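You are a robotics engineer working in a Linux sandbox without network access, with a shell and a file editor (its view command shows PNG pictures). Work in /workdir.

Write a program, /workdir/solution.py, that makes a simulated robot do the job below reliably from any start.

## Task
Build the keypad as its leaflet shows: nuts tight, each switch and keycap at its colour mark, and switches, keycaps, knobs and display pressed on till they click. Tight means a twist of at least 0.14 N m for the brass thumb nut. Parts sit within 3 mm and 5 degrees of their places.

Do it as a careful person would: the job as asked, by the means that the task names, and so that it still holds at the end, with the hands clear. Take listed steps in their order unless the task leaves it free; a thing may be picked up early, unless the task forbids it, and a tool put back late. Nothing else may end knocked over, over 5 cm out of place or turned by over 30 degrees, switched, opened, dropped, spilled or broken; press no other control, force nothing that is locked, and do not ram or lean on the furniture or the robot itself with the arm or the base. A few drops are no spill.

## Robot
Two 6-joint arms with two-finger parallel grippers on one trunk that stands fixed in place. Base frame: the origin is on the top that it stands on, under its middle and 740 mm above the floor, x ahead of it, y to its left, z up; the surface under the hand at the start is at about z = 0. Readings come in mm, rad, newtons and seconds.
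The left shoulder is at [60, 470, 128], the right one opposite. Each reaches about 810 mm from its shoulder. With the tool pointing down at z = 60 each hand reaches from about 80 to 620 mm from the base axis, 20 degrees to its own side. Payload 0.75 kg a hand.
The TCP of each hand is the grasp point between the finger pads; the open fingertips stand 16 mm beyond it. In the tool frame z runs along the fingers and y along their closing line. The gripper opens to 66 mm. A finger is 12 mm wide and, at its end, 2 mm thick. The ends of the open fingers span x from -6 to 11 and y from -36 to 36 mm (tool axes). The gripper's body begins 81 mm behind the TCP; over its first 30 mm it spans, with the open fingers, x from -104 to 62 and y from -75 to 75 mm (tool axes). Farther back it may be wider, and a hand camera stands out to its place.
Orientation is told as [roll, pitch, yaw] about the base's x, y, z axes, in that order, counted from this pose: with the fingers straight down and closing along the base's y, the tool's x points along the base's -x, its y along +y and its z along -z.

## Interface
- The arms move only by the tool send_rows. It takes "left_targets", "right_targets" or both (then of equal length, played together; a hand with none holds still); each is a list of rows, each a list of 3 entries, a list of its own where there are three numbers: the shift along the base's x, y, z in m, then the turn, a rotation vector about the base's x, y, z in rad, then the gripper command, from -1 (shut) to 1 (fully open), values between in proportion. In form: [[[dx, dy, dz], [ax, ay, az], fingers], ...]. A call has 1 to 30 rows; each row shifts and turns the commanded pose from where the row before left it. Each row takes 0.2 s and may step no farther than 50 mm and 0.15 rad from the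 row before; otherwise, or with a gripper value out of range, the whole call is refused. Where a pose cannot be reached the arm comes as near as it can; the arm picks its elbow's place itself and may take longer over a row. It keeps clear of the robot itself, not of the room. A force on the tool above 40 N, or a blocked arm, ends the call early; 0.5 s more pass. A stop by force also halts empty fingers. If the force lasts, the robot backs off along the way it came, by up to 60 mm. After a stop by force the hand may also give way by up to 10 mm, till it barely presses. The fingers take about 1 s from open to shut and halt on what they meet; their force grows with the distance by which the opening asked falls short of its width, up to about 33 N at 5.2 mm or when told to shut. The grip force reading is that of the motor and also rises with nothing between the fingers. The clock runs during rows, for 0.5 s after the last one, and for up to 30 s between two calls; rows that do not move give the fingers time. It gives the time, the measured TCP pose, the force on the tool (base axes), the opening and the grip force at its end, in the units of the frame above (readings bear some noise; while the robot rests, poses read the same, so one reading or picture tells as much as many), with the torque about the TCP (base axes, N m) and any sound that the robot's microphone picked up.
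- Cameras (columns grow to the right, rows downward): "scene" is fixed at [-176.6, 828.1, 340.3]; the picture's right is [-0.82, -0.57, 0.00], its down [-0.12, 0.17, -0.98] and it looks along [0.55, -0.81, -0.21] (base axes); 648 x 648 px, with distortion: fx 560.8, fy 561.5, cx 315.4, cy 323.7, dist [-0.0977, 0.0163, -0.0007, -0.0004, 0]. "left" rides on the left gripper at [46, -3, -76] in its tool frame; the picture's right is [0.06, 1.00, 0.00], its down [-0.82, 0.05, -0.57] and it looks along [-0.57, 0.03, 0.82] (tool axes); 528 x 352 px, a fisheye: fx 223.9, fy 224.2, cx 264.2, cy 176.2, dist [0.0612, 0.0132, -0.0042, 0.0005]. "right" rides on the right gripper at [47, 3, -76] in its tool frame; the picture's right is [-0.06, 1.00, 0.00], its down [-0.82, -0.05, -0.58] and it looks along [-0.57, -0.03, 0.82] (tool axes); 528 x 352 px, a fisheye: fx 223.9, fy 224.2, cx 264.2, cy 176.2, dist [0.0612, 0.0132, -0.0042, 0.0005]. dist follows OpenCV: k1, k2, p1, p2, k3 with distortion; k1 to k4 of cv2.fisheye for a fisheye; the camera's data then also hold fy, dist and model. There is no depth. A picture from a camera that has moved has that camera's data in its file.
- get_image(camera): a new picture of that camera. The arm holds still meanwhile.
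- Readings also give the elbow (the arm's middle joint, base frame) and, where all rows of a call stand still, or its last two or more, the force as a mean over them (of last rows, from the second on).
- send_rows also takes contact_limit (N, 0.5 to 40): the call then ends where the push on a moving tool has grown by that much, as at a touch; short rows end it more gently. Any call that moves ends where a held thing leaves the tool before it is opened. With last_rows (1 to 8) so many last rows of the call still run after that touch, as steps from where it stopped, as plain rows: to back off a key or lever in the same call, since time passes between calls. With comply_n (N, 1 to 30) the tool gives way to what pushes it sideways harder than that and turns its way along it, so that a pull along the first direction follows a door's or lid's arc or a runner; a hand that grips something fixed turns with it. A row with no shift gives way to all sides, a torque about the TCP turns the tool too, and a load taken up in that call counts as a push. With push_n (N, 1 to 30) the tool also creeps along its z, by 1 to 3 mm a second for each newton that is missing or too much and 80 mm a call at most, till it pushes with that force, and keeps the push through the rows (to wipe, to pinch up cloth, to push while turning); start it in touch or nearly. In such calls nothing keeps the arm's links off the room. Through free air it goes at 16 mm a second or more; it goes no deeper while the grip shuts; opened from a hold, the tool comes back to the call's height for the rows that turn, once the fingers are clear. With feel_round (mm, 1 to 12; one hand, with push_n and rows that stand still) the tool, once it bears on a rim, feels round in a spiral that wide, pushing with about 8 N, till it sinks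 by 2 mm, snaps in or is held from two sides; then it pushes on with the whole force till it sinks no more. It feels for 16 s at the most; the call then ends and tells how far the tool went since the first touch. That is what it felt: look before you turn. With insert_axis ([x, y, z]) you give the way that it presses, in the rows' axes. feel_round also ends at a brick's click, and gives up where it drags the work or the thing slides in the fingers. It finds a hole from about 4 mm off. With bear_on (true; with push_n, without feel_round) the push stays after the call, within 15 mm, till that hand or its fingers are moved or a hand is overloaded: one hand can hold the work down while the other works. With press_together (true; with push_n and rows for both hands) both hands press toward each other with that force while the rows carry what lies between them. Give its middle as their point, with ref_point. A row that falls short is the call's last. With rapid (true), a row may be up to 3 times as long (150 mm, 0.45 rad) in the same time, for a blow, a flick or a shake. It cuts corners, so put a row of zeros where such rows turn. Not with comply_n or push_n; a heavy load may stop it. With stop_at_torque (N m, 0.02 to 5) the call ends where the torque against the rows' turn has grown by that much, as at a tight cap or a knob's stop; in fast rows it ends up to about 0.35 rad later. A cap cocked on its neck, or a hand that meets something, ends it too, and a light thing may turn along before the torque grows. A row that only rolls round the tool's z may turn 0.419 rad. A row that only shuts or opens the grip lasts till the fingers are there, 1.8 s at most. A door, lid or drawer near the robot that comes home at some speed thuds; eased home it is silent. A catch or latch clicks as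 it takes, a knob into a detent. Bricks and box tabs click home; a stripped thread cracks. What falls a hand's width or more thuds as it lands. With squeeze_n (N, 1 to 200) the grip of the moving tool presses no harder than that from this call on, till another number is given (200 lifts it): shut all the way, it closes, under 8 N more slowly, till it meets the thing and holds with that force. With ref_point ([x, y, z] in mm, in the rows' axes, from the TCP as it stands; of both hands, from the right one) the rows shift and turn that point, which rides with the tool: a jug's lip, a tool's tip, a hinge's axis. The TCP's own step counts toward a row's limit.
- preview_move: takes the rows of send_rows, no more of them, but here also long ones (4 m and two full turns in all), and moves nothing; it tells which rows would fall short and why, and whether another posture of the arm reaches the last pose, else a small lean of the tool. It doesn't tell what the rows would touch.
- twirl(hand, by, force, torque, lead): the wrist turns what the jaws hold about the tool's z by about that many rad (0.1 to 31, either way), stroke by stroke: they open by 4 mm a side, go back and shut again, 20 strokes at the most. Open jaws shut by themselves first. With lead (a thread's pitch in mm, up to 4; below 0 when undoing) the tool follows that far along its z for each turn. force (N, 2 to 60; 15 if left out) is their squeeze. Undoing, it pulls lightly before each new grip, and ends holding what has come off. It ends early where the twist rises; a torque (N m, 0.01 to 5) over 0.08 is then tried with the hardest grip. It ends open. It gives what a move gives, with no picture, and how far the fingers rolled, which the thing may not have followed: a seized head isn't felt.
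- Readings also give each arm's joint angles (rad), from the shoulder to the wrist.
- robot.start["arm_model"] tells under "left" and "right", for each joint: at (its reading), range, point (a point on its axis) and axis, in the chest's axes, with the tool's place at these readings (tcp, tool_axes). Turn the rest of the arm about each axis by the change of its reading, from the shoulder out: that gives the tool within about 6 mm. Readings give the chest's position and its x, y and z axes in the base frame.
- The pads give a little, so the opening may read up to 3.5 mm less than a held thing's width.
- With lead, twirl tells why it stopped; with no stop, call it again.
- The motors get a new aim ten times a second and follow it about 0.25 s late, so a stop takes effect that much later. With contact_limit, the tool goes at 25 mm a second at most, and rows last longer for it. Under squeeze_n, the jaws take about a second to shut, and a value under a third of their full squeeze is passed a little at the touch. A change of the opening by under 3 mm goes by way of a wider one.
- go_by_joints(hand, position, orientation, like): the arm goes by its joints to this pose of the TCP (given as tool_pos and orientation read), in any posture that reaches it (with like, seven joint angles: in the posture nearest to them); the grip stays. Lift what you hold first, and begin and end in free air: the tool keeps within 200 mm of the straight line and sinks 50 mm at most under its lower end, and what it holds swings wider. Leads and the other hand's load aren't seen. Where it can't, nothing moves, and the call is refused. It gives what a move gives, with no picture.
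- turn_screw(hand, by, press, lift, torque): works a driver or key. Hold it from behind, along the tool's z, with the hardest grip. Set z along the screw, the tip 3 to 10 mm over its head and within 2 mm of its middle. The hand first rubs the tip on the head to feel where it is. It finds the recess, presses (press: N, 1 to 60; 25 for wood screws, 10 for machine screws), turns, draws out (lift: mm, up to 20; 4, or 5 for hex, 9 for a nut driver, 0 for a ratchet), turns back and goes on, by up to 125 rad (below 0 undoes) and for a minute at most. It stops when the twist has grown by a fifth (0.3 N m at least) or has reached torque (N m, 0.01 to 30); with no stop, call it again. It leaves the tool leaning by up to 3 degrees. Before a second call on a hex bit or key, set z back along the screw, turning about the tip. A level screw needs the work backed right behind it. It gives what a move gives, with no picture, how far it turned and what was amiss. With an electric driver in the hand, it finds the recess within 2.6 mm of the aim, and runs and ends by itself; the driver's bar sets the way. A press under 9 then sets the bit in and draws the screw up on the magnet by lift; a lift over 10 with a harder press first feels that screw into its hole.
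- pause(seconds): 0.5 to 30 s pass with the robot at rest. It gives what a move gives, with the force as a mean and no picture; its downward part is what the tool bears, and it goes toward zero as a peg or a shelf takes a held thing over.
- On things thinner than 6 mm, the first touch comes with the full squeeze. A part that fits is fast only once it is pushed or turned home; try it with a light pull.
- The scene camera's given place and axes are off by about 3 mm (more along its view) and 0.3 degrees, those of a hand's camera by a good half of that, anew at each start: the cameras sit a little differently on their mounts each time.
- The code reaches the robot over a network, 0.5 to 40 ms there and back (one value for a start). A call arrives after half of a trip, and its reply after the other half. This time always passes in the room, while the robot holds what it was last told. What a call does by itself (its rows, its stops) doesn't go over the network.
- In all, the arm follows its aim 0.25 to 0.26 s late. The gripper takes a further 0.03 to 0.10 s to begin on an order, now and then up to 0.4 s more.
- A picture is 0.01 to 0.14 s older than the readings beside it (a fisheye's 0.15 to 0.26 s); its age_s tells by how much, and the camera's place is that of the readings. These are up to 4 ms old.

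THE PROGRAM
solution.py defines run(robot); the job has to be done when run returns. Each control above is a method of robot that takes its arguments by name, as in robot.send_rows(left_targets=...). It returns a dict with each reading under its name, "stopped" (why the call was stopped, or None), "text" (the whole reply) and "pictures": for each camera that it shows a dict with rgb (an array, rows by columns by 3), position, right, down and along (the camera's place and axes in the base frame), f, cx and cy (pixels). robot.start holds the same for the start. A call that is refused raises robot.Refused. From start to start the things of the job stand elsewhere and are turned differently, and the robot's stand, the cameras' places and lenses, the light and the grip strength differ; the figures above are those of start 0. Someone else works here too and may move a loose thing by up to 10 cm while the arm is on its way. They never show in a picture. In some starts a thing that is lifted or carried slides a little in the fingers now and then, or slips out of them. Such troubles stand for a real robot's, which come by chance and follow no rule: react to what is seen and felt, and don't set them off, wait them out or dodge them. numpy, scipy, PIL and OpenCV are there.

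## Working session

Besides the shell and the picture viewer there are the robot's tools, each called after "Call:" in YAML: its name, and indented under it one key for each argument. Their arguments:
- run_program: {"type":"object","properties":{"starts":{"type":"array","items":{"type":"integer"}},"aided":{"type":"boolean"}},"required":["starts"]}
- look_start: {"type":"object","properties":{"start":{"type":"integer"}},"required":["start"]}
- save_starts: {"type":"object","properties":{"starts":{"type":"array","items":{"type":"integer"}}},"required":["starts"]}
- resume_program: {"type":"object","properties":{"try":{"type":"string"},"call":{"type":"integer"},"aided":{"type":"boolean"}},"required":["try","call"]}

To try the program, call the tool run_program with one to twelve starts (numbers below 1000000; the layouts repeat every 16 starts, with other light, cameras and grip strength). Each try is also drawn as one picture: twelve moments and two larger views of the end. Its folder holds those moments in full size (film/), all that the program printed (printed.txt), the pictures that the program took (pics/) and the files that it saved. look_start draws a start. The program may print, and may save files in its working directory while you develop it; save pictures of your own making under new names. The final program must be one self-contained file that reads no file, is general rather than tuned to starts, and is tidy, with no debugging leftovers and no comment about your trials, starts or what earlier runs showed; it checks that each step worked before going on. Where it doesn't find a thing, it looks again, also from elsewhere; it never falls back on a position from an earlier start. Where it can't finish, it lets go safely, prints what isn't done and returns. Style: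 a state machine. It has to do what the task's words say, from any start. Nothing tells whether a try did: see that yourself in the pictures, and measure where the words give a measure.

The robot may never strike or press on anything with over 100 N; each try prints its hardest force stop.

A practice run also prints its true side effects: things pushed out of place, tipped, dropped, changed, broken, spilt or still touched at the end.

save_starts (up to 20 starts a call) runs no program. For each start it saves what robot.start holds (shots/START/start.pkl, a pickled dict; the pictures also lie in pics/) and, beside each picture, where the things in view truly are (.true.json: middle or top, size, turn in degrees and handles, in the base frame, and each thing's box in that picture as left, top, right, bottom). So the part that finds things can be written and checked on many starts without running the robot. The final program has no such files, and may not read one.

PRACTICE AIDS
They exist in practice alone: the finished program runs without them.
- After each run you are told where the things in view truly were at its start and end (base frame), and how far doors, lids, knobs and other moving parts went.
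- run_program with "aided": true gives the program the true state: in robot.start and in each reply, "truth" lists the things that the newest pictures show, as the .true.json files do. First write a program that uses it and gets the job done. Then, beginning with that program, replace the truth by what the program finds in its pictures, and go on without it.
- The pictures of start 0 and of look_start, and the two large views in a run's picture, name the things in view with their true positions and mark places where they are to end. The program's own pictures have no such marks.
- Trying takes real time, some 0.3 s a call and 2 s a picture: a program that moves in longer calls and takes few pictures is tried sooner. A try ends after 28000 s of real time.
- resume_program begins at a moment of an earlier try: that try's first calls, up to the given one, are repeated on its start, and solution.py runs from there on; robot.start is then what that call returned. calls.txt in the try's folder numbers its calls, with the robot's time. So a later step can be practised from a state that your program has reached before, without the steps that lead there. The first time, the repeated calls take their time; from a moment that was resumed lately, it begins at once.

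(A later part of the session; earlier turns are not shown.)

```bash
cd /workdir; cat src/p_job.py | head -420
```

```text
# ---------------------------------------------------------------- the job

MOST_FAILURES = 14
OVER_KEYS = 56.0        # a height in the case's frame at which a part passes safely over all that is on it
GOOD_SHARE = 0.35       # of a large part's outline that a picture has to bear out
BOARD_FLOORS = (17, 4, 29)      # about how high a loose board lies: on the rack, on the bench, on the studs
SMALL_PARTS_REGION = np.array([(10, -580), (515, 110)])
BOARDS_REGION = np.array([(60, -120), (540, 450)])


class Step:
    """One board or small part that goes onto the case, or, without a place there, only out of its way."""

    def __init__(self, part, at=None, under=None, near=None):
        self.part, self.under, self.failures = part, under, 0
        self.near = near        # where to fetch it from, if that matters
        self.mounted = False    # whether it has been let go on its seat
        self.snapped = False    # whether it has been heard to snap in
        self.twists = []        # what a nut has borne in each stroke
        self.board = part if isinstance(part, Board) else None
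        if self.board:
            self.name, self.seat = part.name, pose(part.seat)
        else:
            self.kind, self.name = part[0], f"{part[1]} {part[0]}"
            self.shape, self.fitting = SHAPES[self.kind], FITTINGS[self.kind]
            self.seat = None if at is None else pose((*at, self.fitting.home))


def leaflet_steps():
    steps = []
    for board in BOARDS:
        steps.append(Step(board, under=steps[-1] if steps else None))
    plate = steps[-1]
    steps += [Step(("nut", "brass"), (x, STUD_Y), plate) for x in STUD_X]
    switches = [Step(("switch", colour), (KEY_X[colour], STUD_Y), plate) for colour in COLOURS]
    steps += switches + [Step(("cap", switch.part[1]), switch.seat[:2, 3], switch) for switch in switches]
    steps.append(Step(("display", "purple"), apply(pose(CIRCUIT.seat), HEADER.mean(axis=0))[:2], plate))
    return steps + [Step(("knob", "grey"), CIRCUIT.seat[:2] + at, plate) for at in ENCODERS]


class Job:
    """The state machine. Each state is a method that returns the next state."""

    def __init__(self, robot):
        self.robot = robot
        self.left, self.right = Arm(robot, "left"), Arm(robot, "right")
        self.arm = self.left            # the arm at work; all poses are as this arm sees them
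        self.to_do, self.done, self.left_undone = leaflet_steps(), [], []
        self.mat = self.case = self.case_goal = self.drag = None
        self.case_moves = 0
        self.case_seen = 0.0            # when a picture last bore out both the sides and the ends of the case
        self.overview = None            # a picture of the case from before a board in the hand hides it
        self.surveyed = False
        self.boards, self.homes = {}, {}    # where each loose board was last seen, and where it can be put back
        self.edge_grip = None           # the tool's pose in the frame of the board at hand, were it held by its edges
        self.doubted = []               # the steps that have been checked since a part popped out
        self.sightings = []
        self.target = None              # the sighting being fetched, with its pictures and its pose
        self.grip = self.held = None    # the grip in use, and the pose of the held part in the tool's frame

    def run(self):
        state = self.survey
        while state:
            try:
                state = state()
            except Exception as trouble:
                log('TROUBLE',trouble,'' if isinstance(trouble,Trouble) else __import__('traceback').format_exc())  #dbg
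                print(f"trouble in {state.__name__}: {trouble}")
                if state == self.finish or not self.to_do:
                    break
                self.step.failures += 1
                state = self.finish if self.step.failures > 2 * MOST_FAILURES else self.recover
        missing = [step.name for step in self.left_undone + self.to_do]
        missing += ["a part that popped out and did not click again"] * (self.right.clicks() < len(self.pressed()))
        print("not done: " + ", ".join(missing) if missing else "the keypad is built")

    @property
    def step(self):
        return self.to_do[0]

    # ------------------------------------------------------------ what lies where

    def pressed(self):
        """The steps done whose parts hold by a click."""
        return [step for step in self.done if not step.board and step.fitting.force]

    def holding(self):
        """Whether the fingers' opening fits the grip in use; an indirect grip may have the part by its corners."""
        return self.arm.holds(self.grip.width, 2 if self.grip.direct else 9)

    def by_edges(self):
        return self.grip.width == self.step.board.size[1]

    def keypad(self, *more):
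        """The case with all that is on it by now, and with what these further steps add."""
        steps = self.done + list(more)
        blocks = [block(apply(step.seat, square(*step.shape.size)), step.fitting.home) for step in steps if not step.board]
        return stack([step.board for step in steps if step.board], blocks)

    def obstacles(self, but=None):
        """Boxes around the mat, the keypad and the loose small parts."""
        along = self.mat[1] - self.mat[0]
        boxes = [(level(self.mat[0], np.arctan2(along[1], along[0])), [(0, 0, -20), (np.linalg.norm(along), 840, MAT_TOP)])]
        boxes += [(self.case, corners) for corners in self.keypad().blocks + [block(square(*CASE.size), -20)]]
        boxes += [(self.case, block(circle(6, STUD_TOP, (x, STUD_Y)), 0)) for x in STUD_X]
        for sighting in self.sightings:
            score, part = sighting.best()
            if sighting is not but and score > 0.75:
                boxes.append((sighting.fits[part][1], block(square(*SHAPES[part[0]].size + 2), -10)))
            elif sighting is not but and sighting.clearness > 0.25:
                boxes.append((pose(sighting.at), block(square(22, 22, 8), -20)))
        return boxes

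    def free_spot(self, near):
        """A bare place on the mat, close to a point."""
        boards = [footprint(CASE, self.case)] + [footprint(board, frame) for board, frame in self.boards.items()]

        def cost(spot):
            room = [np.linalg.norm((spot - sighting.at)[:2]) - 12 for sighting in self.sightings]
            room += [-inside(corners, spot) for corners in boards]
            room += [inside(self.mat, spot), 540 - reach_of("right", spot)]
            return shortfall(np.array(room) / 42) + np.linalg.norm((spot - near)[:2]) / 600

        return min(ground_grid((210, -370), (440, 10), MAT_TOP, 12.0).reshape(-1, 3), key=cost)

    def look_past(self, view):
        """A copy of the picture without the pixels of the thing in the hand."""
        view = copy(view)
        if self.held is not None:
            corners = self.step.board.rim if self.step.board else self.step.shape.corners
            view.blank(apply(view.tool @ self.held, corners))
        return view

    def search(self, board, last_seen, floors):
        """Looks for a large part where it was last seen, then all over the arm's side. Returns its pose."""
        self.arm.gap = self.arm.gap if self.held is not None else FULL_OPENING
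        for all_over in (False, True):
            views = [self.look_past(view) for view in look_from(self.arm, SURVEYS[self.arm.side] * all_over)]
            at = (locate(views, board, floors, BENCH)[0] if all_over else last_seen)[:3, 3]
            views = []
            for _ in range(4):
                views.append(self.look_past(look_at(self.arm, at, 105, views)))
                frame, shares = locate(views, board, floors, at[:2] + [[-170], [170]])
                if min(shares) > GOOD_SHARE and len(views) > 1:
                    return frame
                if shares[0] > GOOD_SHARE:
                    at = (at + frame[:3, 3]) / 2
                elif len(views) > 1:
                    break
        raise Trouble(f"the {board.name} is not to be seen")

    def find_case(self):
        self.case = self.search(self.keypad(), self.case, [MAT_TOP + CASE_FEET])
        self.case_seen = self.arm.reply["time"]

    def sees_case(self, views):
        """Updates the case's pose if these pictures bear it out. Its ends, which may glare, need not show every time."""
        keypad, now = self.keypad(), self.arm.reply["time"]
        rounds = [(4, NEAR, True), (4, WIDE, True)] + [(1.5, NEAR, False)] * (now < self.case_seen + 90)
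        for lengthwise, reaches, with_ends in rounds:
            frame, (sides, ends) = follow_outlines(views, keypad, level(self.case[:3, 3], yaw_of(self.case)),
                                                   (lengthwise, 4, 3, 0.006, 0.006, 0.03), reaches)
            counts = follow_outlines.last  #dbg
            newest = follow_outlines(views[-1:], keypad, frame, (1, 1, 1, 0.003, 0.003, 0.005), (3, 2))[1][0]
            log('  case #%d'%views[-1].n,ps(frame),'by',(inverse(self.case)@frame)[:3,3].round(1),'%.2f %.2f'%(sides,ends),*counts,'newest %.2f'%newest)  #dbg
            shown = ends > GOOD_SHARE * (0.6 if sides > 0.6 else 1)
            if sides > GOOD_SHARE and newest > 0.6 * GOOD_SHARE and (shown or not with_ends):
                self.case, self.case_seen = frame, now if with_ends else self.case_seen
                return True
        return False

    def measure_case(self, views):
        if not self.sees_case(views):
            self.arm.rise(30)
            self.find_case()
            raise Trouble("the case was not where it had been")

    def use(self, arm):
        if arm is not self.arm:
            park(self.arm)
            self.arm = arm
            self.find_case()

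    def sight(self, views, region):
        """Renews the sightings in a region as far as these pictures show it, the wanted part on the keypad included."""
        self.sightings = [old for old in self.sightings if np.any(old.at[:2] < region[0])
                          or np.any(old.at[:2] > region[1]) or not clear_views(views, old.at, 1)]
        self.sightings += find_sightings(views, footprint(CASE, self.case), region)
        if self.done and not self.step.board:
            alike = [step.seat[:3, 3] for step in self.done if not step.board and step.part[1] == self.step.part[1]]
            alike += [CIRCUIT.seat + (*at, 0) for at in ENCODERS if self.step.kind != "knob"]
            self.sightings += find_strays(views, self.case, self.step.part, apply(self.case, np.reshape(alike, (-1, 3))))

    def look_around(self, at):
        views = []
        for _ in range(3):
            views.append(look_at(self.arm, at, 100, views))
        self.sight(views, np.clip(at[:2] + [[-130], [130]], *SMALL_PARTS_REGION))

    def seen_on_seat(self, view):
        """Whether the part shows on its seat, in this picture or else in one from elsewhere."""
        step, views = self.step, [view]
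        while True:
            self.measure_case(views[-1:])
            seat = self.case @ step.seat
            score, frame = Matcher(views[-1], apply(seat, step.shape.middle), step.shape, 6).match(seat)
            log('  on seat %.2f'%score,(inverse(seat)@frame)[:2,3].round(1),paint_of(patches_of(views[-1:],step.kind,frame),step.kind,frame))  #dbg
            bare = likeness(views[-1:], "switch", self.case @ step.under.seat) if step.kind == "cap" else 0
            seen = score > max(SHOWN[step.kind], bare) and np.linalg.norm(step_to(seat, frame)[:2]) < 4
            if seen or len(views) > 1:
                return seen
            views.append(look_at(self.arm, seat[:3, 3], 55, views, self.obstacles()))

    # ------------------------------------------------------------ states: the course of the job

    def survey(self):
        """Calibrates both arms and notes where the boards, the mat, the case and the small parts lie."""
        self.arm = self.left
        views = calibrate(self.left)
        self.boards = {board: locate(views, board, BOARD_FLOORS[:2], BOARDS_REGION)[0] for board in BOARDS}
        self.arm = self.right
        views = calibrate(self.right)
        self.mat = find_mat(views)
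        self.case, shares = locate(views, CASE, [MAT_TOP + CASE_FEET], BENCH)
        if min(shares) < GOOD_SHARE:
            self.find_case()
        self.sight(views, SMALL_PARTS_REGION)
        align(self.right, views, touch_mat(self.right, [self.free_spot(near) for near in TOUCH_PLACES]))
        self.mat, self.surveyed = find_mat(views), True
        if min(shares) > GOOD_SHARE:
            self.case = follow_outlines(views, CASE, self.case, (8, 8, 10, 0.01, 0.01, 0.05), WIDE)[0]
        log('  case after touches',ps(self.case))  #dbg
        return self.choose_step

    def choose_step(self):
        while self.to_do and (self.step.failures > MOST_FAILURES or self.step.under in self.left_undone):
            self.left_undone.append(self.to_do.pop(0))
        if not (self.to_do and self.step.mounted):
            self.doubt_a_part()
        if not self.to_do:
            return self.finish
        if not self.surveyed:
            return self.survey
        if self.step.seat is not None and self.plan_case():
            return self.clear_way
        self.use(self.left if self.step.board else self.right)
        if self.step.mounted:
            return self.check_board if self.step.board else self.check_part
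        return self.find_board if self.step.board else self.find_part

    def doubt_a_part(self):
        """If a part has popped out, puts the nearest of those that have not been checked since back on the list."""
        if self.right.clicks() >= len(self.pressed()):
            self.doubted = []
            return
        hand = inverse(self.case) @ self.right.true_pose()
        on_top = [step for step in self.pressed() if all(other.under is not step for other in self.done)]
        on_top.sort(key=lambda step: np.linalg.norm(step_to(hand, step.seat)[:2]))
        # The first one, the likeliest by far, gets a second try.
        unchecked = [step for step in on_top if step not in self.doubted[1:]]
        if unchecked:
            self.doubted.append(unchecked[0])
            self.redo(unchecked[0])

    def redo(self, step):
        step.twists = []
        self.done.remove(step)
        self.to_do.insert(0, step)

    def plan_case(self):
        """Whether the case has to be moved; if so, sets its goal and the next drag toward it."""
        for_boards = self.step.board is not None
        now = awkwardness(self.case, for_boards, self.mat)
        margin = 0.9 if self.case_goal is None and (self.done or self.case_moves) else 0.3
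        if now > margin and self.case_goal is None:
            self.case_goal = place_for_case(
                self.case, for_boards, self.mat, [point for board, frame in self.boards.items() for point in apply(frame, board.rim)],
                [sighting.at for sighting in self.sightings if sighting.best()[0] > 0.75])
        self.drag = None
        if now > margin and now > awkwardness(self.case_goal, for_boards, self.mat) + margin and self.case_moves < 14:
            top = max([CASE.size[2]] + [step.board.seat[2] + step.board.size[2] for step in self.done if step.board])
            self.drag = next_drag(self.case, self.case_goal, self.mat, top, self.obstacles(), self.arm.side)
        log('  awkward %.2f'%now,'goal',None if self.case_goal is None else (ps(self.case_goal),'%.2f'%awkwardness(self.case_goal,for_boards,self.mat)),self.drag and (self.drag.side,self.drag.end,ps(self.drag.way[-1])))  #dbg
        self.case_goal = self.case_goal if self.drag else None
        return self.drag is not None

    def clear_way(self):
        """Has a small part set aside if it lies where the case is to go."""
        self.case_moves += 1
        for sighting in self.sightings:
            score, part = sighting.best()
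            if score > 0.75 and self.case_moves < 8 and in_the_way(self.drag.way, self.case_goal, sighting.at)[0]:
                self.to_do.insert(0, Step(part, near=sighting.at))
                return self.choose_step
        return self.move_case

    def step_done(self):
        log('DONE',self.step.name,'failures',self.step.failures)  #dbg
        self.done.append(self.to_do.pop(0))
        return self.choose_step

    def recover(self):
        """Lifts the hand clear, and goes on with or without the part in it."""
        if self.held is None and self.arm.gap == 0:
            self.arm.set_gap(max(self.arm.reading("opening") + LETTING_GO, STUD_GAP))
        self.arm.rise(50)
        if self.held is None:
            return self.choose_step
        if not self.holding():
            return self.lose_part
        if self.step.board:
            return self.put_board_back
        take_anew = self.step.failures % 3 == 0 or self.step.seat is None or not self.grip.direct
        return self.set_part_down if take_anew else self.check_hold

    def lose_part(self):
        """The part has left the fingers; it is looked for where it may have fallen."""
        at = apply(self.arm.true_pose(), self.held[:3, 3])
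        print(f"the {self.step.name} slipped out of the fingers")
        self.held = None
        self.arm.set_gap(FULL_OPENING)
        if self.step.board:
            self.boards[self.step.board] = pose(np.r_[at[:2], RACK_TOP])
        else:
            self.look_around(at * (1, 1, 0) + 15 * UP)
        return self.choose_step

    def finish(self):
        if self.held is not None:
            self.put_board_back() if self.step.board else self.set_part_down()
        self.arm.rise(30)
        park(self.arm)

    # ------------------------------------------------------------ states: the case and the boards

    def move_case(self):
        """Leads one end of the case toward where both arms reach it, by the stud or by the nut on it."""
        self.use(self.left if self.drag.side == "left" else self.right)
        arm, end, grip = self.arm, self.drag.end, self.drag.grip
        arm.gap = FULL_OPENING
        arm.arrive(raised(self.case @ grip, 50))
        if not self.sees_case([arm.look()]):
            self.find_case()
            arm.arrive(raised(self.case @ grip, 50))
        arm.gap = STUD_GAP
        arm.land(raised(self.case @ grip, 8), 1.5)
        arm.sink_to((self.case @ grip)[2, 3] + 1.5)
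        arm.set_gap(0)
        log('  shut',arm.reading('opening'),arm.reading('finger_force'))  #dbg
        nuts = [step for step in self.done if not step.board and step.kind == "nut" and step.seat[0, 3] * end > 0]
        if arm.holds(SHAPES["nut"].size[0] if nuts else 5):
            floor = arm.true_pose()[2, 3]
            arm.draw_up(6, step=8)
            way = dragged(self.case, end, self.drag.way[-1])
            lifted = step_to(arm.to_read(way[0] @ grip), arm.aim)
            log('  lifted',lifted.round(2),'real %.1f'%(arm.true_pose()[2,3]-floor))  #dbg
            stopped = arm.follow([nudged(arm.to_read(frame @ grip), lifted) for frame in way[1:] + way[-1:]])
            for _ in range(3):
                short = step_to(arm.true_pose(), way[-1] @ grip)[:2]
                if not stopped and np.linalg.norm(short) > 5:
                    stopped = arm.shift(np.clip(short, -20, 20), pace=6, rest=2)
            self.case = raised(arm.true_pose() @ inverse(grip), floor - arm.true_pose()[2, 3])
            log('  at end real %.1f'%(arm.true_pose()[2,3]-floor),arm.reading('contact_force'))  #dbg
            arm.sink_to(floor + 2, beyond=20)
        arm.set_gap(STUD_GAP)
        arm.rise(50)
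        for step in nuts:
            self.redo(step)
        self.find_case()
        return self.choose_step

    def find_board(self):
        """Takes a close look at the case and at the board, and chooses the grip."""
        arm, board = self.arm, self.step.board
        arm.gap = FULL_OPENING
        if self.step.failures:
            self.boards[board] = self.search(board, self.boards[board], BOARD_FLOORS)
        lying, seat = self.boards[board], self.case @ self.step.seat
        if board is DAMPER and np.sin(yaw_of(lying)) > 0:
            lying = lying @ level((0, 0, 0), np.pi)
        tool = min(board_grips(), key=lambda grip: strain(arm.side, lying @ grip) + strain(arm.side, seat @ grip)
                   + reach_of(arm.side, (seat @ grip)[:3, 3]) / 500)
        # A board that has come to lie on the case hides it; it goes back to its place first.
        on_case = beside_case(self.case, apply(lying, board.rim)).min() < 3 and board in self.homes
        if not on_case:
            arm.go(board_view(seat, tool))
            self.overview = arm.look()
            self.measure_case([self.overview])
        arm.arrive(board_view(lying, tool))
        view = arm.look()
        lying, shares = follow_outlines([view], board, lying, (6, 6, 4, 0.1, 0.02, 0.05), WIDE[1:])
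        log('  board #%d'%view.n,ps(lying),shares.round(2),*follow_outlines.last)  #dbg
        if min(shares) < 0.7 * GOOD_SHARE:
            raise Trouble(f"the {board.name} is not where it had been")
        if not on_case:
            self.homes.setdefault(board, lying)
        self.edge_grip, self.grip = tool, Grip(0, lying, tool, board.size[1], board.size[1] + 14, not on_case)
        # On the bare table or on the case, the fingers do not get far enough down the circuit board's edges.
        if board is CIRCUIT and (on_case or lying[2, 3] < 4.5 or self.step.failures % 3 == 2):
            self.grip = Grip(0, lying, by_header(tool), 5, 18, not on_case)
        return self.pick_board

    def pick_board(self):
        arm, grip = self.arm, self.grip
        tool = grip.part @ grip.tool
        arm.gap = min(grip.gap, FULL_OPENING)
        arm.land(raised(tool, 10), 1.2)
        if grip.direct and grip.part[2, 3] > RACK_TOP - 5:
            arm.sink_to(tool[2, 3])
        else:
            arm.feel_down(arm.true_pose()[2, 3] - tool[2, 3] + 2, ease=0.4)
        arm.set_gap(0)
        log('  shut',arm.reading('opening'),(inverse(tool)@arm.true_pose())[:3,3].round(1))  #dbg
        if not self.holding():
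            arm.set_gap(grip.gap)
            raise Trouble(f"the fingers missed the {self.step.name}")
        self.held = inverse(arm.true_pose()) @ grip.part
        arm.shift(40 * UP, pace=10)
```

```bash
cd /workdir; sed -n 420,830p src/p_job.py
```

```text
        arm.shift(40 * UP, pace=10)
        return self.lay_board if grip.direct else self.put_board_back

    def put_board_back(self):
        arm, home = self.arm, self.homes[self.step.board]
        arm.arrive(raised(home @ inverse(self.held), 30), pace=30)
        arm.feel_down(34)
        arm.set_gap(self.grip.width + LETTING_GO)
        self.held, self.boards[self.step.board] = None, home
        self.step.failures += 1
        arm.rise(45)
        return self.choose_step

    def measure_board(self, view, spreads, reaches):
        """Updates the pose of the board in the hand. Returns whether the picture bears it out."""
        if not self.holding():
            raise Trouble(f"the {self.step.name} is no longer in the hand")
        frame, shares = follow_outlines([view], self.step.board, view.tool @ self.held, spreads, reaches)
        log('  held #%d'%view.n,ps(inverse(view.tool@self.held)@frame),shares.round(2),*follow_outlines.last,'to seat',ps(inverse(self.case@self.step.seat)@frame))  #dbg
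        # Seen from the header in the board's middle, its ends lie too far off.
        shown = (min(shares) if self.by_edges() else shares[0]) > 0.7 * GOOD_SHARE
        if shown:
            self.held = inverse(view.tool) @ frame
        return shown

    def lay_board(self):
        """Lowers the board over the studs and lets go above its seat, for it to slide down them."""
        arm, step = self.arm, self.step

        def goal(height):
            return raised(self.case @ step.seat @ inverse(self.held), height)

        arm.arrive(goal(38), pace=30)
        view = arm.look()
        if not (self.measure_board(view, (2, 2, 2, 0.03, 0.03, 0.02), NEAR)
                or self.measure_board(view, (6, 6, 6, 0.1, 0.1, 0.05), (20,) + WIDE)):
            raise Trouble(f"the {step.name} has shifted in the fingers")
        hover = STUD_TOP - step.seat[2, 3] + 5
        for _ in range(4):
            arm.land(goal(hover), 0.6)
            view = arm.look()
            self.measure_board(view, (1, 1, 1.5, 0.01, 0.015, 0.01), NEAR)
            self.measure_case([self.overview, self.look_past(view)])
            log('  holes',self.hole_misses().round(1).tolist())  #dbg
            if np.linalg.norm(self.hole_misses()[:, :2], axis=1).max() < 1.0:
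                break
        # Beside the circuit board there is no room for a finger below the top of the rim.
        hemmed_in = step.board is CIRCUIT and self.by_edges()
        arm.sink_to(goal(9.5 if hemmed_in else 2)[2, 3])
        if not hemmed_in:
            self.measure_board(arm.look(), (2, 2, 2, 0.03, 0.05, 0.02), NEAR)
            log('  holes sunk',self.hole_misses().round(1).tolist())  #dbg
            if self.hole_misses()[:, 2].max() > -1.5:
                raise Trouble(f"the {step.name} did not go over the studs")
        arm.set_gap(self.grip.width + LETTING_GO if self.by_edges() else self.grip.gap)
        self.held, step.mounted = None, True
        arm.rise(45)
        return self.check_board

    def hole_misses(self):
        """Where the holes of the board in the hand are, each counted from the top of its stud."""
        studs = np.array([(x, STUD_Y, STUD_TOP) for x in STUD_X])
        holes = (studs - self.step.seat[:3, 3]) * (1, 1, 0)
        return apply(inverse(self.case) @ self.arm.true_pose() @ self.held, holes) - studs

    def check_board(self):
        """Looks whether the board lies flat on its seat, judged against the case in the same picture."""
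        arm, step = self.arm, self.step
        self.boards[step.board] = self.case @ step.seat
        arm.gap, step.mounted = FULL_OPENING, False
        arm.go(board_view(self.case @ step.seat, self.edge_grip), over=0)
        view, below = arm.look(), self.keypad()
        below.blocks = self.keypad(step).blocks
        case, shares = follow_outlines([view], below, self.case, (4, 4, 3, 0.006, 0.006, 0.03))
        log('  case under it',(inverse(self.case)@case)[:3,3].round(1),shares.round(2),*follow_outlines.last)  #dbg
        self.case = case if shares[0] > GOOD_SHARE else self.case
        frame, shares = follow_outlines([view], step.board, self.case @ step.seat, (3, 3, 3, 0.03, 0.03, 0.02))
        off = step_to(self.case @ step.seat, frame)
        log('  laid #%d'%view.n,ps(inverse(self.case@step.seat)@frame),shares.round(2),*follow_outlines.last)  #dbg
        if min(shares) < 0.7 * GOOD_SHARE or np.linalg.norm(off[:3] / (3, 3, 4)) > 1 or np.linalg.norm(off[3:]) > 0.045:
            raise Trouble(f"the {step.name} does not lie on its seat")
        del self.boards[step.board]
        return self.step_done

    # ------------------------------------------------------------ states: fetching a small part

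    def find_part(self):
        """Takes a close look at the likeliest sighting of the part."""
        arm, part = self.arm, self.step.part
        arm.gap = FULL_OPENING
        likely = [sighting for sighting in self.sightings if part not in sighting.ruled_out and sighting.rating(part) > 0.33]
        if self.step.near is not None:
            likely = [sighting for sighting in likely if np.linalg.norm(sighting.at - self.step.near) < 25]
            if not likely:
                self.to_do.pop(0)
                return self.choose_step
        if not likely:
            self.sight(look_from(arm, SURVEYS[arm.side]), SMALL_PARTS_REGION)
            raise Trouble(f"the {self.step.name} had to be searched for anew")
        sighting = self.target = max(likely, key=lambda entry: entry.rating(part))
        expected = sighting.best()[0] > 0.75
        sighting.ruled_out.add(part)
        sighting.inspect(lambda earlier: look_at(arm, sighting.at, 35, earlier, self.obstacles()), part)
        log('  inspect',part,sighting.at.round(),[v.n for v in sighting.views],{p[0][:3]+p[1][:3]:round(f[0],2) for p,f in sighting.fits.items() if p},ps(sighting.fits[part][1]) if part in sighting.fits else '')  #dbg
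        score, seen = sighting.best()
        if seen == part and score > 0.68 - 0.012 * self.step.failures:
            sighting.ruled_out.clear()
            return self.pick_part
        if expected and score < 0.68:
            self.look_around(sighting.at)
            raise Trouble(f"the {self.step.name} is not where it had been")
        return self.find_part

    def choose_grip(self, options):
        """The best grip that the arm can get to; what has been tried on this sighting counts for less."""
        arm, tried = self.arm, self.target.tried

        def cost(grip):
            return grip.cost + 0.7 * sum(np.linalg.norm(step_to(grip.part @ grip.tool, old)[3:]) < 0.15 for old in tried)

        for grip in sorted(options, key=cost)[:20]:
            tool = grip.part @ grip.tool
            if arm.can_go(pose(-2.5 * outward_at(arm.side, tool)) @ tool):
                tried.append(tool)
                return grip
        raise Trouble(f"there is no way to take hold of the {self.step.name}")

    def pick_part(self):
        arm, step, sighting = self.arm, self.step, self.target
        frame = sighting.fits[step.part][1]
        upright, lowest = tilt_of(frame) < 0.16, step.shape.lowest(frame)
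        frame = level(frame[:3, 3], yaw_of(frame)) if upright else frame
        # On the bench, the floor tells the height better than the pictures do.
        lift = MAT_TOP * (inside(self.mat, sighting.at) + lowest > 0.5) - step.shape.lowest(frame)
        if not sighting.floor and (upright or abs(lift) < 5):
            frame = raised(frame, lift)
        grip = self.choose_grip(grips(arm.side, step.kind, frame, self.obstacles(but=sighting)))
        log('  grip cost %.2f'%grip.cost,'direct',grip.direct,'gap',grip.gap,ps(grip.part@grip.tool@hand_down((0,0,0))))  #dbg
        self.grip, arm.gap, frame = grip, grip.gap, grip.part
        arm.arrive(raised(frame @ grip.tool, 35))
        lean, standing = 0.1 * (not upright), upright and not sighting.floor
        spreads = (3, 3, 3 * (not standing), lean, lean, max(lean, 0.15 * bool(step.shape.period)))
        clear = apply(frame, step.shape.corners)[:, 2].max() + 3 - apply(frame @ grip.tool, finger_ends(20))[:, 2].min()
        for height in (clear, 4):
            sighting.views = ([] if standing else sighting.views) + [arm.look()]
            frame = fit_shape(patches_of(sighting.views, step.kind, frame), step.part, frame, spreads, (3, 2, 1, 0, 0))
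            score = likeness(sighting.views[-1:], step.kind, frame)
            log('  pre #%d'%sighting.views[-1].n,ps(frame),'%.2f'%score)  #dbg
            if score < 0.3:
                raise Trouble(f"the {step.name} has moved")
            arm.land(raised(frame @ grip.tool, height), 1.2 if height > 4 else 0.8)
        arm.sink_to((frame @ grip.tool)[2, 3])
        arm.set_gap(0)
        if not self.holding():
            arm.set_gap(grip.gap)
            raise Trouble(f"the fingers missed the {step.name}")
        # The pads centre and square the part; they leave its place and its lean along their faces as it was.
        off = step_to(inverse(grip.tool), inverse(arm.true_pose()) @ frame)
        self.held = nudged(inverse(grip.tool), off * (1, 0, 1, 0, 1, 0))
        log('  shut',arm.reading('opening'),'off',off.round(2))  #dbg
        self.sightings = [other for other in self.sightings if np.linalg.norm((other.at - sighting.at)[:2]) > 12]
        arm.shift(35 * UP, pace=12)
        return self.check_hold if grip.direct and step.seat is not None else self.set_part_down

    def measure_part(self):
        """Updates the pose of the part in the hand. One picture tells little of its depth and lean."""
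        arm, step = self.arm, self.step
        if not self.holding():
            raise Trouble(f"the {step.name} is no longer in the hand")
        view = arm.look().in_tool()
        patches = patches_of([view], step.kind, self.held)
        frame = fit_shape(patches, step.part, self.held, (4, 0.5, 4, 0.01, 0.15, 0.01), (4, 3, 2, 1, 0, 0, 0))
        loose = frame  #dbg
        if abs(step_to(self.held, frame)[4]) < 0.2:
            before, after = (apply(entry, step.shape.middle) - view.camera[:3, 3] for entry in (self.held, frame))
            across_sight = np.linalg.norm(np.cross(unit(before), after))
            slid = abs(after[2] - before[2]) > (2.5 if across_sight > 1.5 else 4.5)
            shift = after * (1 if slid else before[2] / after[2]) - before
            frame = fit_shape(patches, step.part, pose(shift) @ self.held, (2, 0.5, 2 * slid, 0, 0, 0), (1, 0, 0))
        log('  hold #%d'%view.n,'loose',(step_to(self.held,loose)*[1,1,1,57,57,57]).round(1),'%.2f'%likeness([view],step.kind,loose),'taken',step_to(self.held,frame)[:3].round(1),'%.2f'%likeness([view],step.kind,frame),'at',frame[:3,3].round(1))  #dbg
        gain = likeness([view], step.kind, frame) - likeness([view], step.kind, self.held)
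        log('    gain %.2f'%gain)  #dbg
        if gain > 0.03 or gain > -0.02 and np.linalg.norm(step_to(self.held, frame)[:3]) < 1.2:
            self.held = frame

    def set_part_down(self):
        """Stands the part on a bare place, as upright as it goes, to take it anew from there."""
        arm, step = self.arm, self.step
        spot = self.free_spot(np.array([300, -230, 0]))
        goal = setting_down(arm.side, step.kind, self.held, spot, self.obstacles())
        arm.arrive(raised(goal, 35))
        self.measure_part()
        goal = setting_down(arm.side, step.kind, self.held, spot, self.obstacles())
        log('  set down',ps(goal@self.held),'tool',ps(goal@hand_down((0,0,0))))  #dbg
        arm.arrive(raised(goal, 20), over=0)
        arm.land(raised(goal, 10), 2.0)
        arm.feel_down(18)
        frame = arm.true_pose() @ self.held
        arm.set_gap(arm.reading("opening") + LETTING_GO)
        self.held = None
        self.sightings.append(Sighting(apply(frame, step.shape.middle), 0.5, {step.part: (0.76, frame)}, disturbed=True))
        step.failures += 1
        arm.rise(45)
        return self.choose_step

    # ------------------------------------------------------------ states: mounting a small part

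    def at_seat(self, tool, height):
        """This tool pose, given in the part's frame, with the part this high over its seat and either way round."""
        # The camera sees the case best when it looks from the middle toward the nearer end.
        seat, side = self.step.seat, self.arm.side
        tools = [self.case @ seat @ level((0, 0, 0), np.pi * (seat[0, 3] < 0) + turn) @ tool for turn in (0, np.pi)]
        return raised(tools[strain(side, tools[0]) > strain(side, tools[1]) + 0.4], height)

    def mounting_pose(self, height):
        """The tool pose that has the held part this high over where it first meets its seat."""
        return self.at_seat(inverse(self.held), self.step.fitting.entry - self.step.fitting.home + height)

    def check_hold(self):
        """Measures the part in the fingers against the bare mat beside the keypad."""
        tool = self.mounting_pose(20)
        tool[:2, 3] = self.free_spot(tool[:3, 3])[:2]
        self.arm.go(tool)
        self.measure_part()
        off = step_to(inverse(self.grip.tool), self.held)
        if abs(off[0]) > 4 or not -3 < off[2] < 3.5 or abs(off[4]) > 0.1:
            return self.set_part_down
        return self.align_part

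    def align_part(self):
        """Looks at the seat and brings the part close over it."""
        arm = self.arm
        arm.arrive(self.mounting_pose(OVER_KEYS - self.step.fitting.entry) @ pose((-30, 0, 0)))
        overview = self.look_past(arm.look())
        self.measure_case([overview])
        arm.land(self.mounting_pose(12), attempts=1)
        self.measure_case([overview, self.look_past(arm.look())])
        for _ in range(2):
            miss = arm.land(self.mounting_pose(8), 0.55, attempts=5)
            log('  hover miss',(step_to(arm.true_pose(), self.mounting_pose(8))*[1,1,1,57,57,57]).round(1))  #dbg
            if np.linalg.norm(miss[:2]) < 0.7 and abs(miss[2]) < 3:
                break
        if not self.holding():
            raise Trouble(f"the {self.step.name} is no longer in the hand")
        return self.start_nut if self.step.kind == "nut" else self.press_part

    def above_seat(self):
        return (inverse(self.case @ self.step.seat) @ self.arm.true_pose() @ self.held)[:3, 3]

    def clicks_due(self):
        """The count of clicks once this part and all before it are home."""
        return max(self.arm.clicks(), len(self.pressed())) + 1

    def let_go(self, width, easy):
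        """Opens the fingers while they still press; easing off first would wrench the part sideways."""
        v = VARIANT(self.step); log('    variant',v)  #dbg
        if v: self.arm.move(line(self.arm.aim, nudged(self.arm.aim, v*step_to(self.arm.aim, easy)), 8.0))  #dbg
        self.arm.set_gap(width + LETTING_GO)
        self.held, self.step.mounted = None, True
        self.arm.rise(60)

    def press_part(self):
        """Presses the part on until it clicks; where it bears on a rim, the hand feels round for the way in."""
        arm, step = self.arm, self.step
        snaps, found = arm.snaps, step.fitting.found - step.fitting.home
        easy = arm.press(step.fitting.force, self.above_seat()[2] + 6, self.clicks_due(), self.above_seat()[2] - found)
        log('  pressed',arm.snaps-snaps,self.above_seat().round(1))  #dbg
        if arm.snaps == snaps and self.above_seat()[2] > found and self.holding():
            arm.move(line(arm.aim, easy, 8.0))
            arm.feel_round(step.fitting.force)
            easy = arm.aim  #dbg
            log('  felt round',arm.snaps-snaps,self.above_seat().round(1))  #dbg
        step.snapped, (*aside, height) = arm.snaps > snaps, self.above_seat()
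        sunk = -2.5 < height < found and np.hypot(*aside) < 2.5 and step.kind != "cap" and self.holding()
        if not step.snapped and not sunk:
            raise Trouble(f"the {step.name} did not go in")
        self.let_go(self.grip.width, easy)
        return self.step_done if step.snapped else self.check_part

    def reach_around(self, room):
        """Centres the fingers, open by this much more than its width, around the part on its seat."""
        arm, around = self.arm, self.at_seat(direct_grip(self.step.kind), 0.5)
        arm.gap = self.step.shape.size[0] + room
        arm.arrive(raised(around, 30))
        arm.land(raised(around, 4), 0.7)
        arm.sink_to(around[2, 3])

    def press_again(self):
        """Takes hold of a part on its seat that has not clicked or may have popped out, and presses it home."""
        arm, step = self.arm, self.step
        width, snaps, clicks, due = step.shape.size[0], arm.snaps, arm.clicks(), self.clicks_due()
        self.reach_around(14)
        arm.set_gap(0)
        log('  regrip',arm.reading('opening'),arm.clicks()-due)  #dbg
        easy = arm.aim  #dbg
        if not arm.holds(width, 3):
            arm.set_gap(width + LETTING_GO)
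            arm.rise(45)
            return self.take_back
        easy = arm.press(step.fitting.force + 2, 8, due)
        log('  pressed again',arm.clicks()-due)  #dbg
        if arm.clicks() < due:
            loaded = arm.aim
            z=arm.read_pose()[2,3]  #dbg
            arm.draw_up(1.5, step=3)
            log('  drawn up %.1f'%(arm.read_pose()[2,3]-z),arm.clicks()-due)  #dbg
            arm.move(line(arm.aim, loaded, 2.0) + [loaded] * 3)
            log('  down again %.1f'%(arm.read_pose()[2,3]-z),arm.clicks()-due)  #dbg
        step.snapped |= arm.snaps > snaps
        self.let_go(width, easy)
        if arm.clicks() < clicks:
            raise Trouble(f"the {step.name} popped out")
        return self.step_done if step.snapped else self.take_back

    def take_back(self):
        """The part is not home, so it counts as a loose part that lies on the keypad."""
        step = self.step
        frame, step.mounted, step.snapped, step.twists = self.case @ step.seat, False, False, []
        self.sightings.append(Sighting(apply(frame, step.shape.middle), 0.5, {step.part: (0.76, frame)}, True, frame[2, 3]))
        raise Trouble(f"the {step.name} is not home")

    def check_part(self):
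        """Looks whether the part that was let go is on its seat."""
        self.arm.gap = 40
        self.arm.go(self.at_seat(grip_pose((0, 0, 0)) @ pose((-15, 0, 0)), 48))
        if not self.seen_on_seat(self.arm.look()):
            return self.take_back
        if self.step.kind == "nut":
            return self.take_nut_anew
        return self.step_done if self.arm.clicks() > len(self.pressed()) else self.press_again

    # ------------------------------------------------------------ states: the nuts

    def start_nut(self):
        """Sets the nut onto the stud and loosens the grip."""
        arm = self.arm
        if not arm.feel_down(13):
            raise Trouble("the nut did not meet the stud")
        log('  on stud',self.above_seat().round(1))  #dbg
        if np.linalg.norm(self.above_seat()[:2]) > 1.3 and self.step.failures < 4:
            raise Trouble("the nut came down beside the stud's middle")
        self.held, self.step.mounted = None, True
        arm.set_gap(0, 15)
        return self.run_nut_down

    def regrip_nut(self, squeeze):
        """Opens the fingers, rolls back, and shuts them again around the stud. Returns whether they hold the nut."""
        arm = self.arm
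        arm.set_gap(28)
        between_tips = apply(arm.true_pose(), TIPS - (NUT_OFF_MIDDLE, 0, 0))
        off = apply(self.case @ self.step.seat, 5.5 * UP) - between_tips
        arm.shift(np.clip(0.4 * off, -2, 2))
        arm.roll_to(-2.2)
        arm.set_gap(0, squeeze)
        log('    regrip off',off.round(1),'op',arm.reading('opening'))  #dbg
        return arm.holds(self.step.shape.size[0])

    def leave_nut(self):
        self.arm.set_gap(self.step.shape.size[0] + LETTING_GO)
        self.arm.rise(45)

    def run_nut_down(self):
        """Turns the nut with a light grip until it goes hard."""
        for _ in range(14):
            if self.arm.roll_to(2.5, stop_at_torque=0.1) or not self.regrip_nut(15):
                break
        self.leave_nut()
        return self.check_part

    def take_nut_anew(self):
        self.reach_around(12)
        return self.tighten_nut

    def twist_nut(self, idle):
        """One short stroke. Returns the highest twist that the nut has borne, beyond the wrist's idle twist."""
        twists = []
        while len(twists) < 5 and self.arm.sure_of_aim and max(twists, default=0) < TIGHT + 0.05:
            self.arm.roll(0.2, 0.1)
            twists.append(self.arm.twist() - idle)
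        log('    twists',np.round(twists,2),'idle %.2f'%idle)  #dbg
        return max(twists, default=0)

    def tighten_nut(self):
        """Turns the nut with the hardest grip until it has twice borne more than the twist asked for."""
        arm, step, idle = self.arm, self.step, []
        for _ in range(3):
            arm.roll(0.1)
            idle.append(arm.twist())
        for stroke in range(6):
            if not arm.sure_of_aim or not self.regrip_nut(200):
                break
            step.twists.append(self.twist_nut(np.mean(idle)))
            if sorted([0] + step.twists)[-2] > TIGHT + (0.03 if len(step.twists) < 6 else 0.01):
                self.leave_nut()
                return self.step_done
            if stroke and max(step.twists[-2:]) < 0.06 and step.failures < MOST_FAILURES and self.regrip_nut(15):
                step.failures, step.twists = step.failures + 1, []
                return self.run_nut_down
        bare_stud = stroke == 0 and arm.reading("opening") < 8
        self.leave_nut()
        if bare_stud:
            return self.take_back
        raise Trouble("the nut is not tight yet")


def run(robot):
    Job(robot).run()
```

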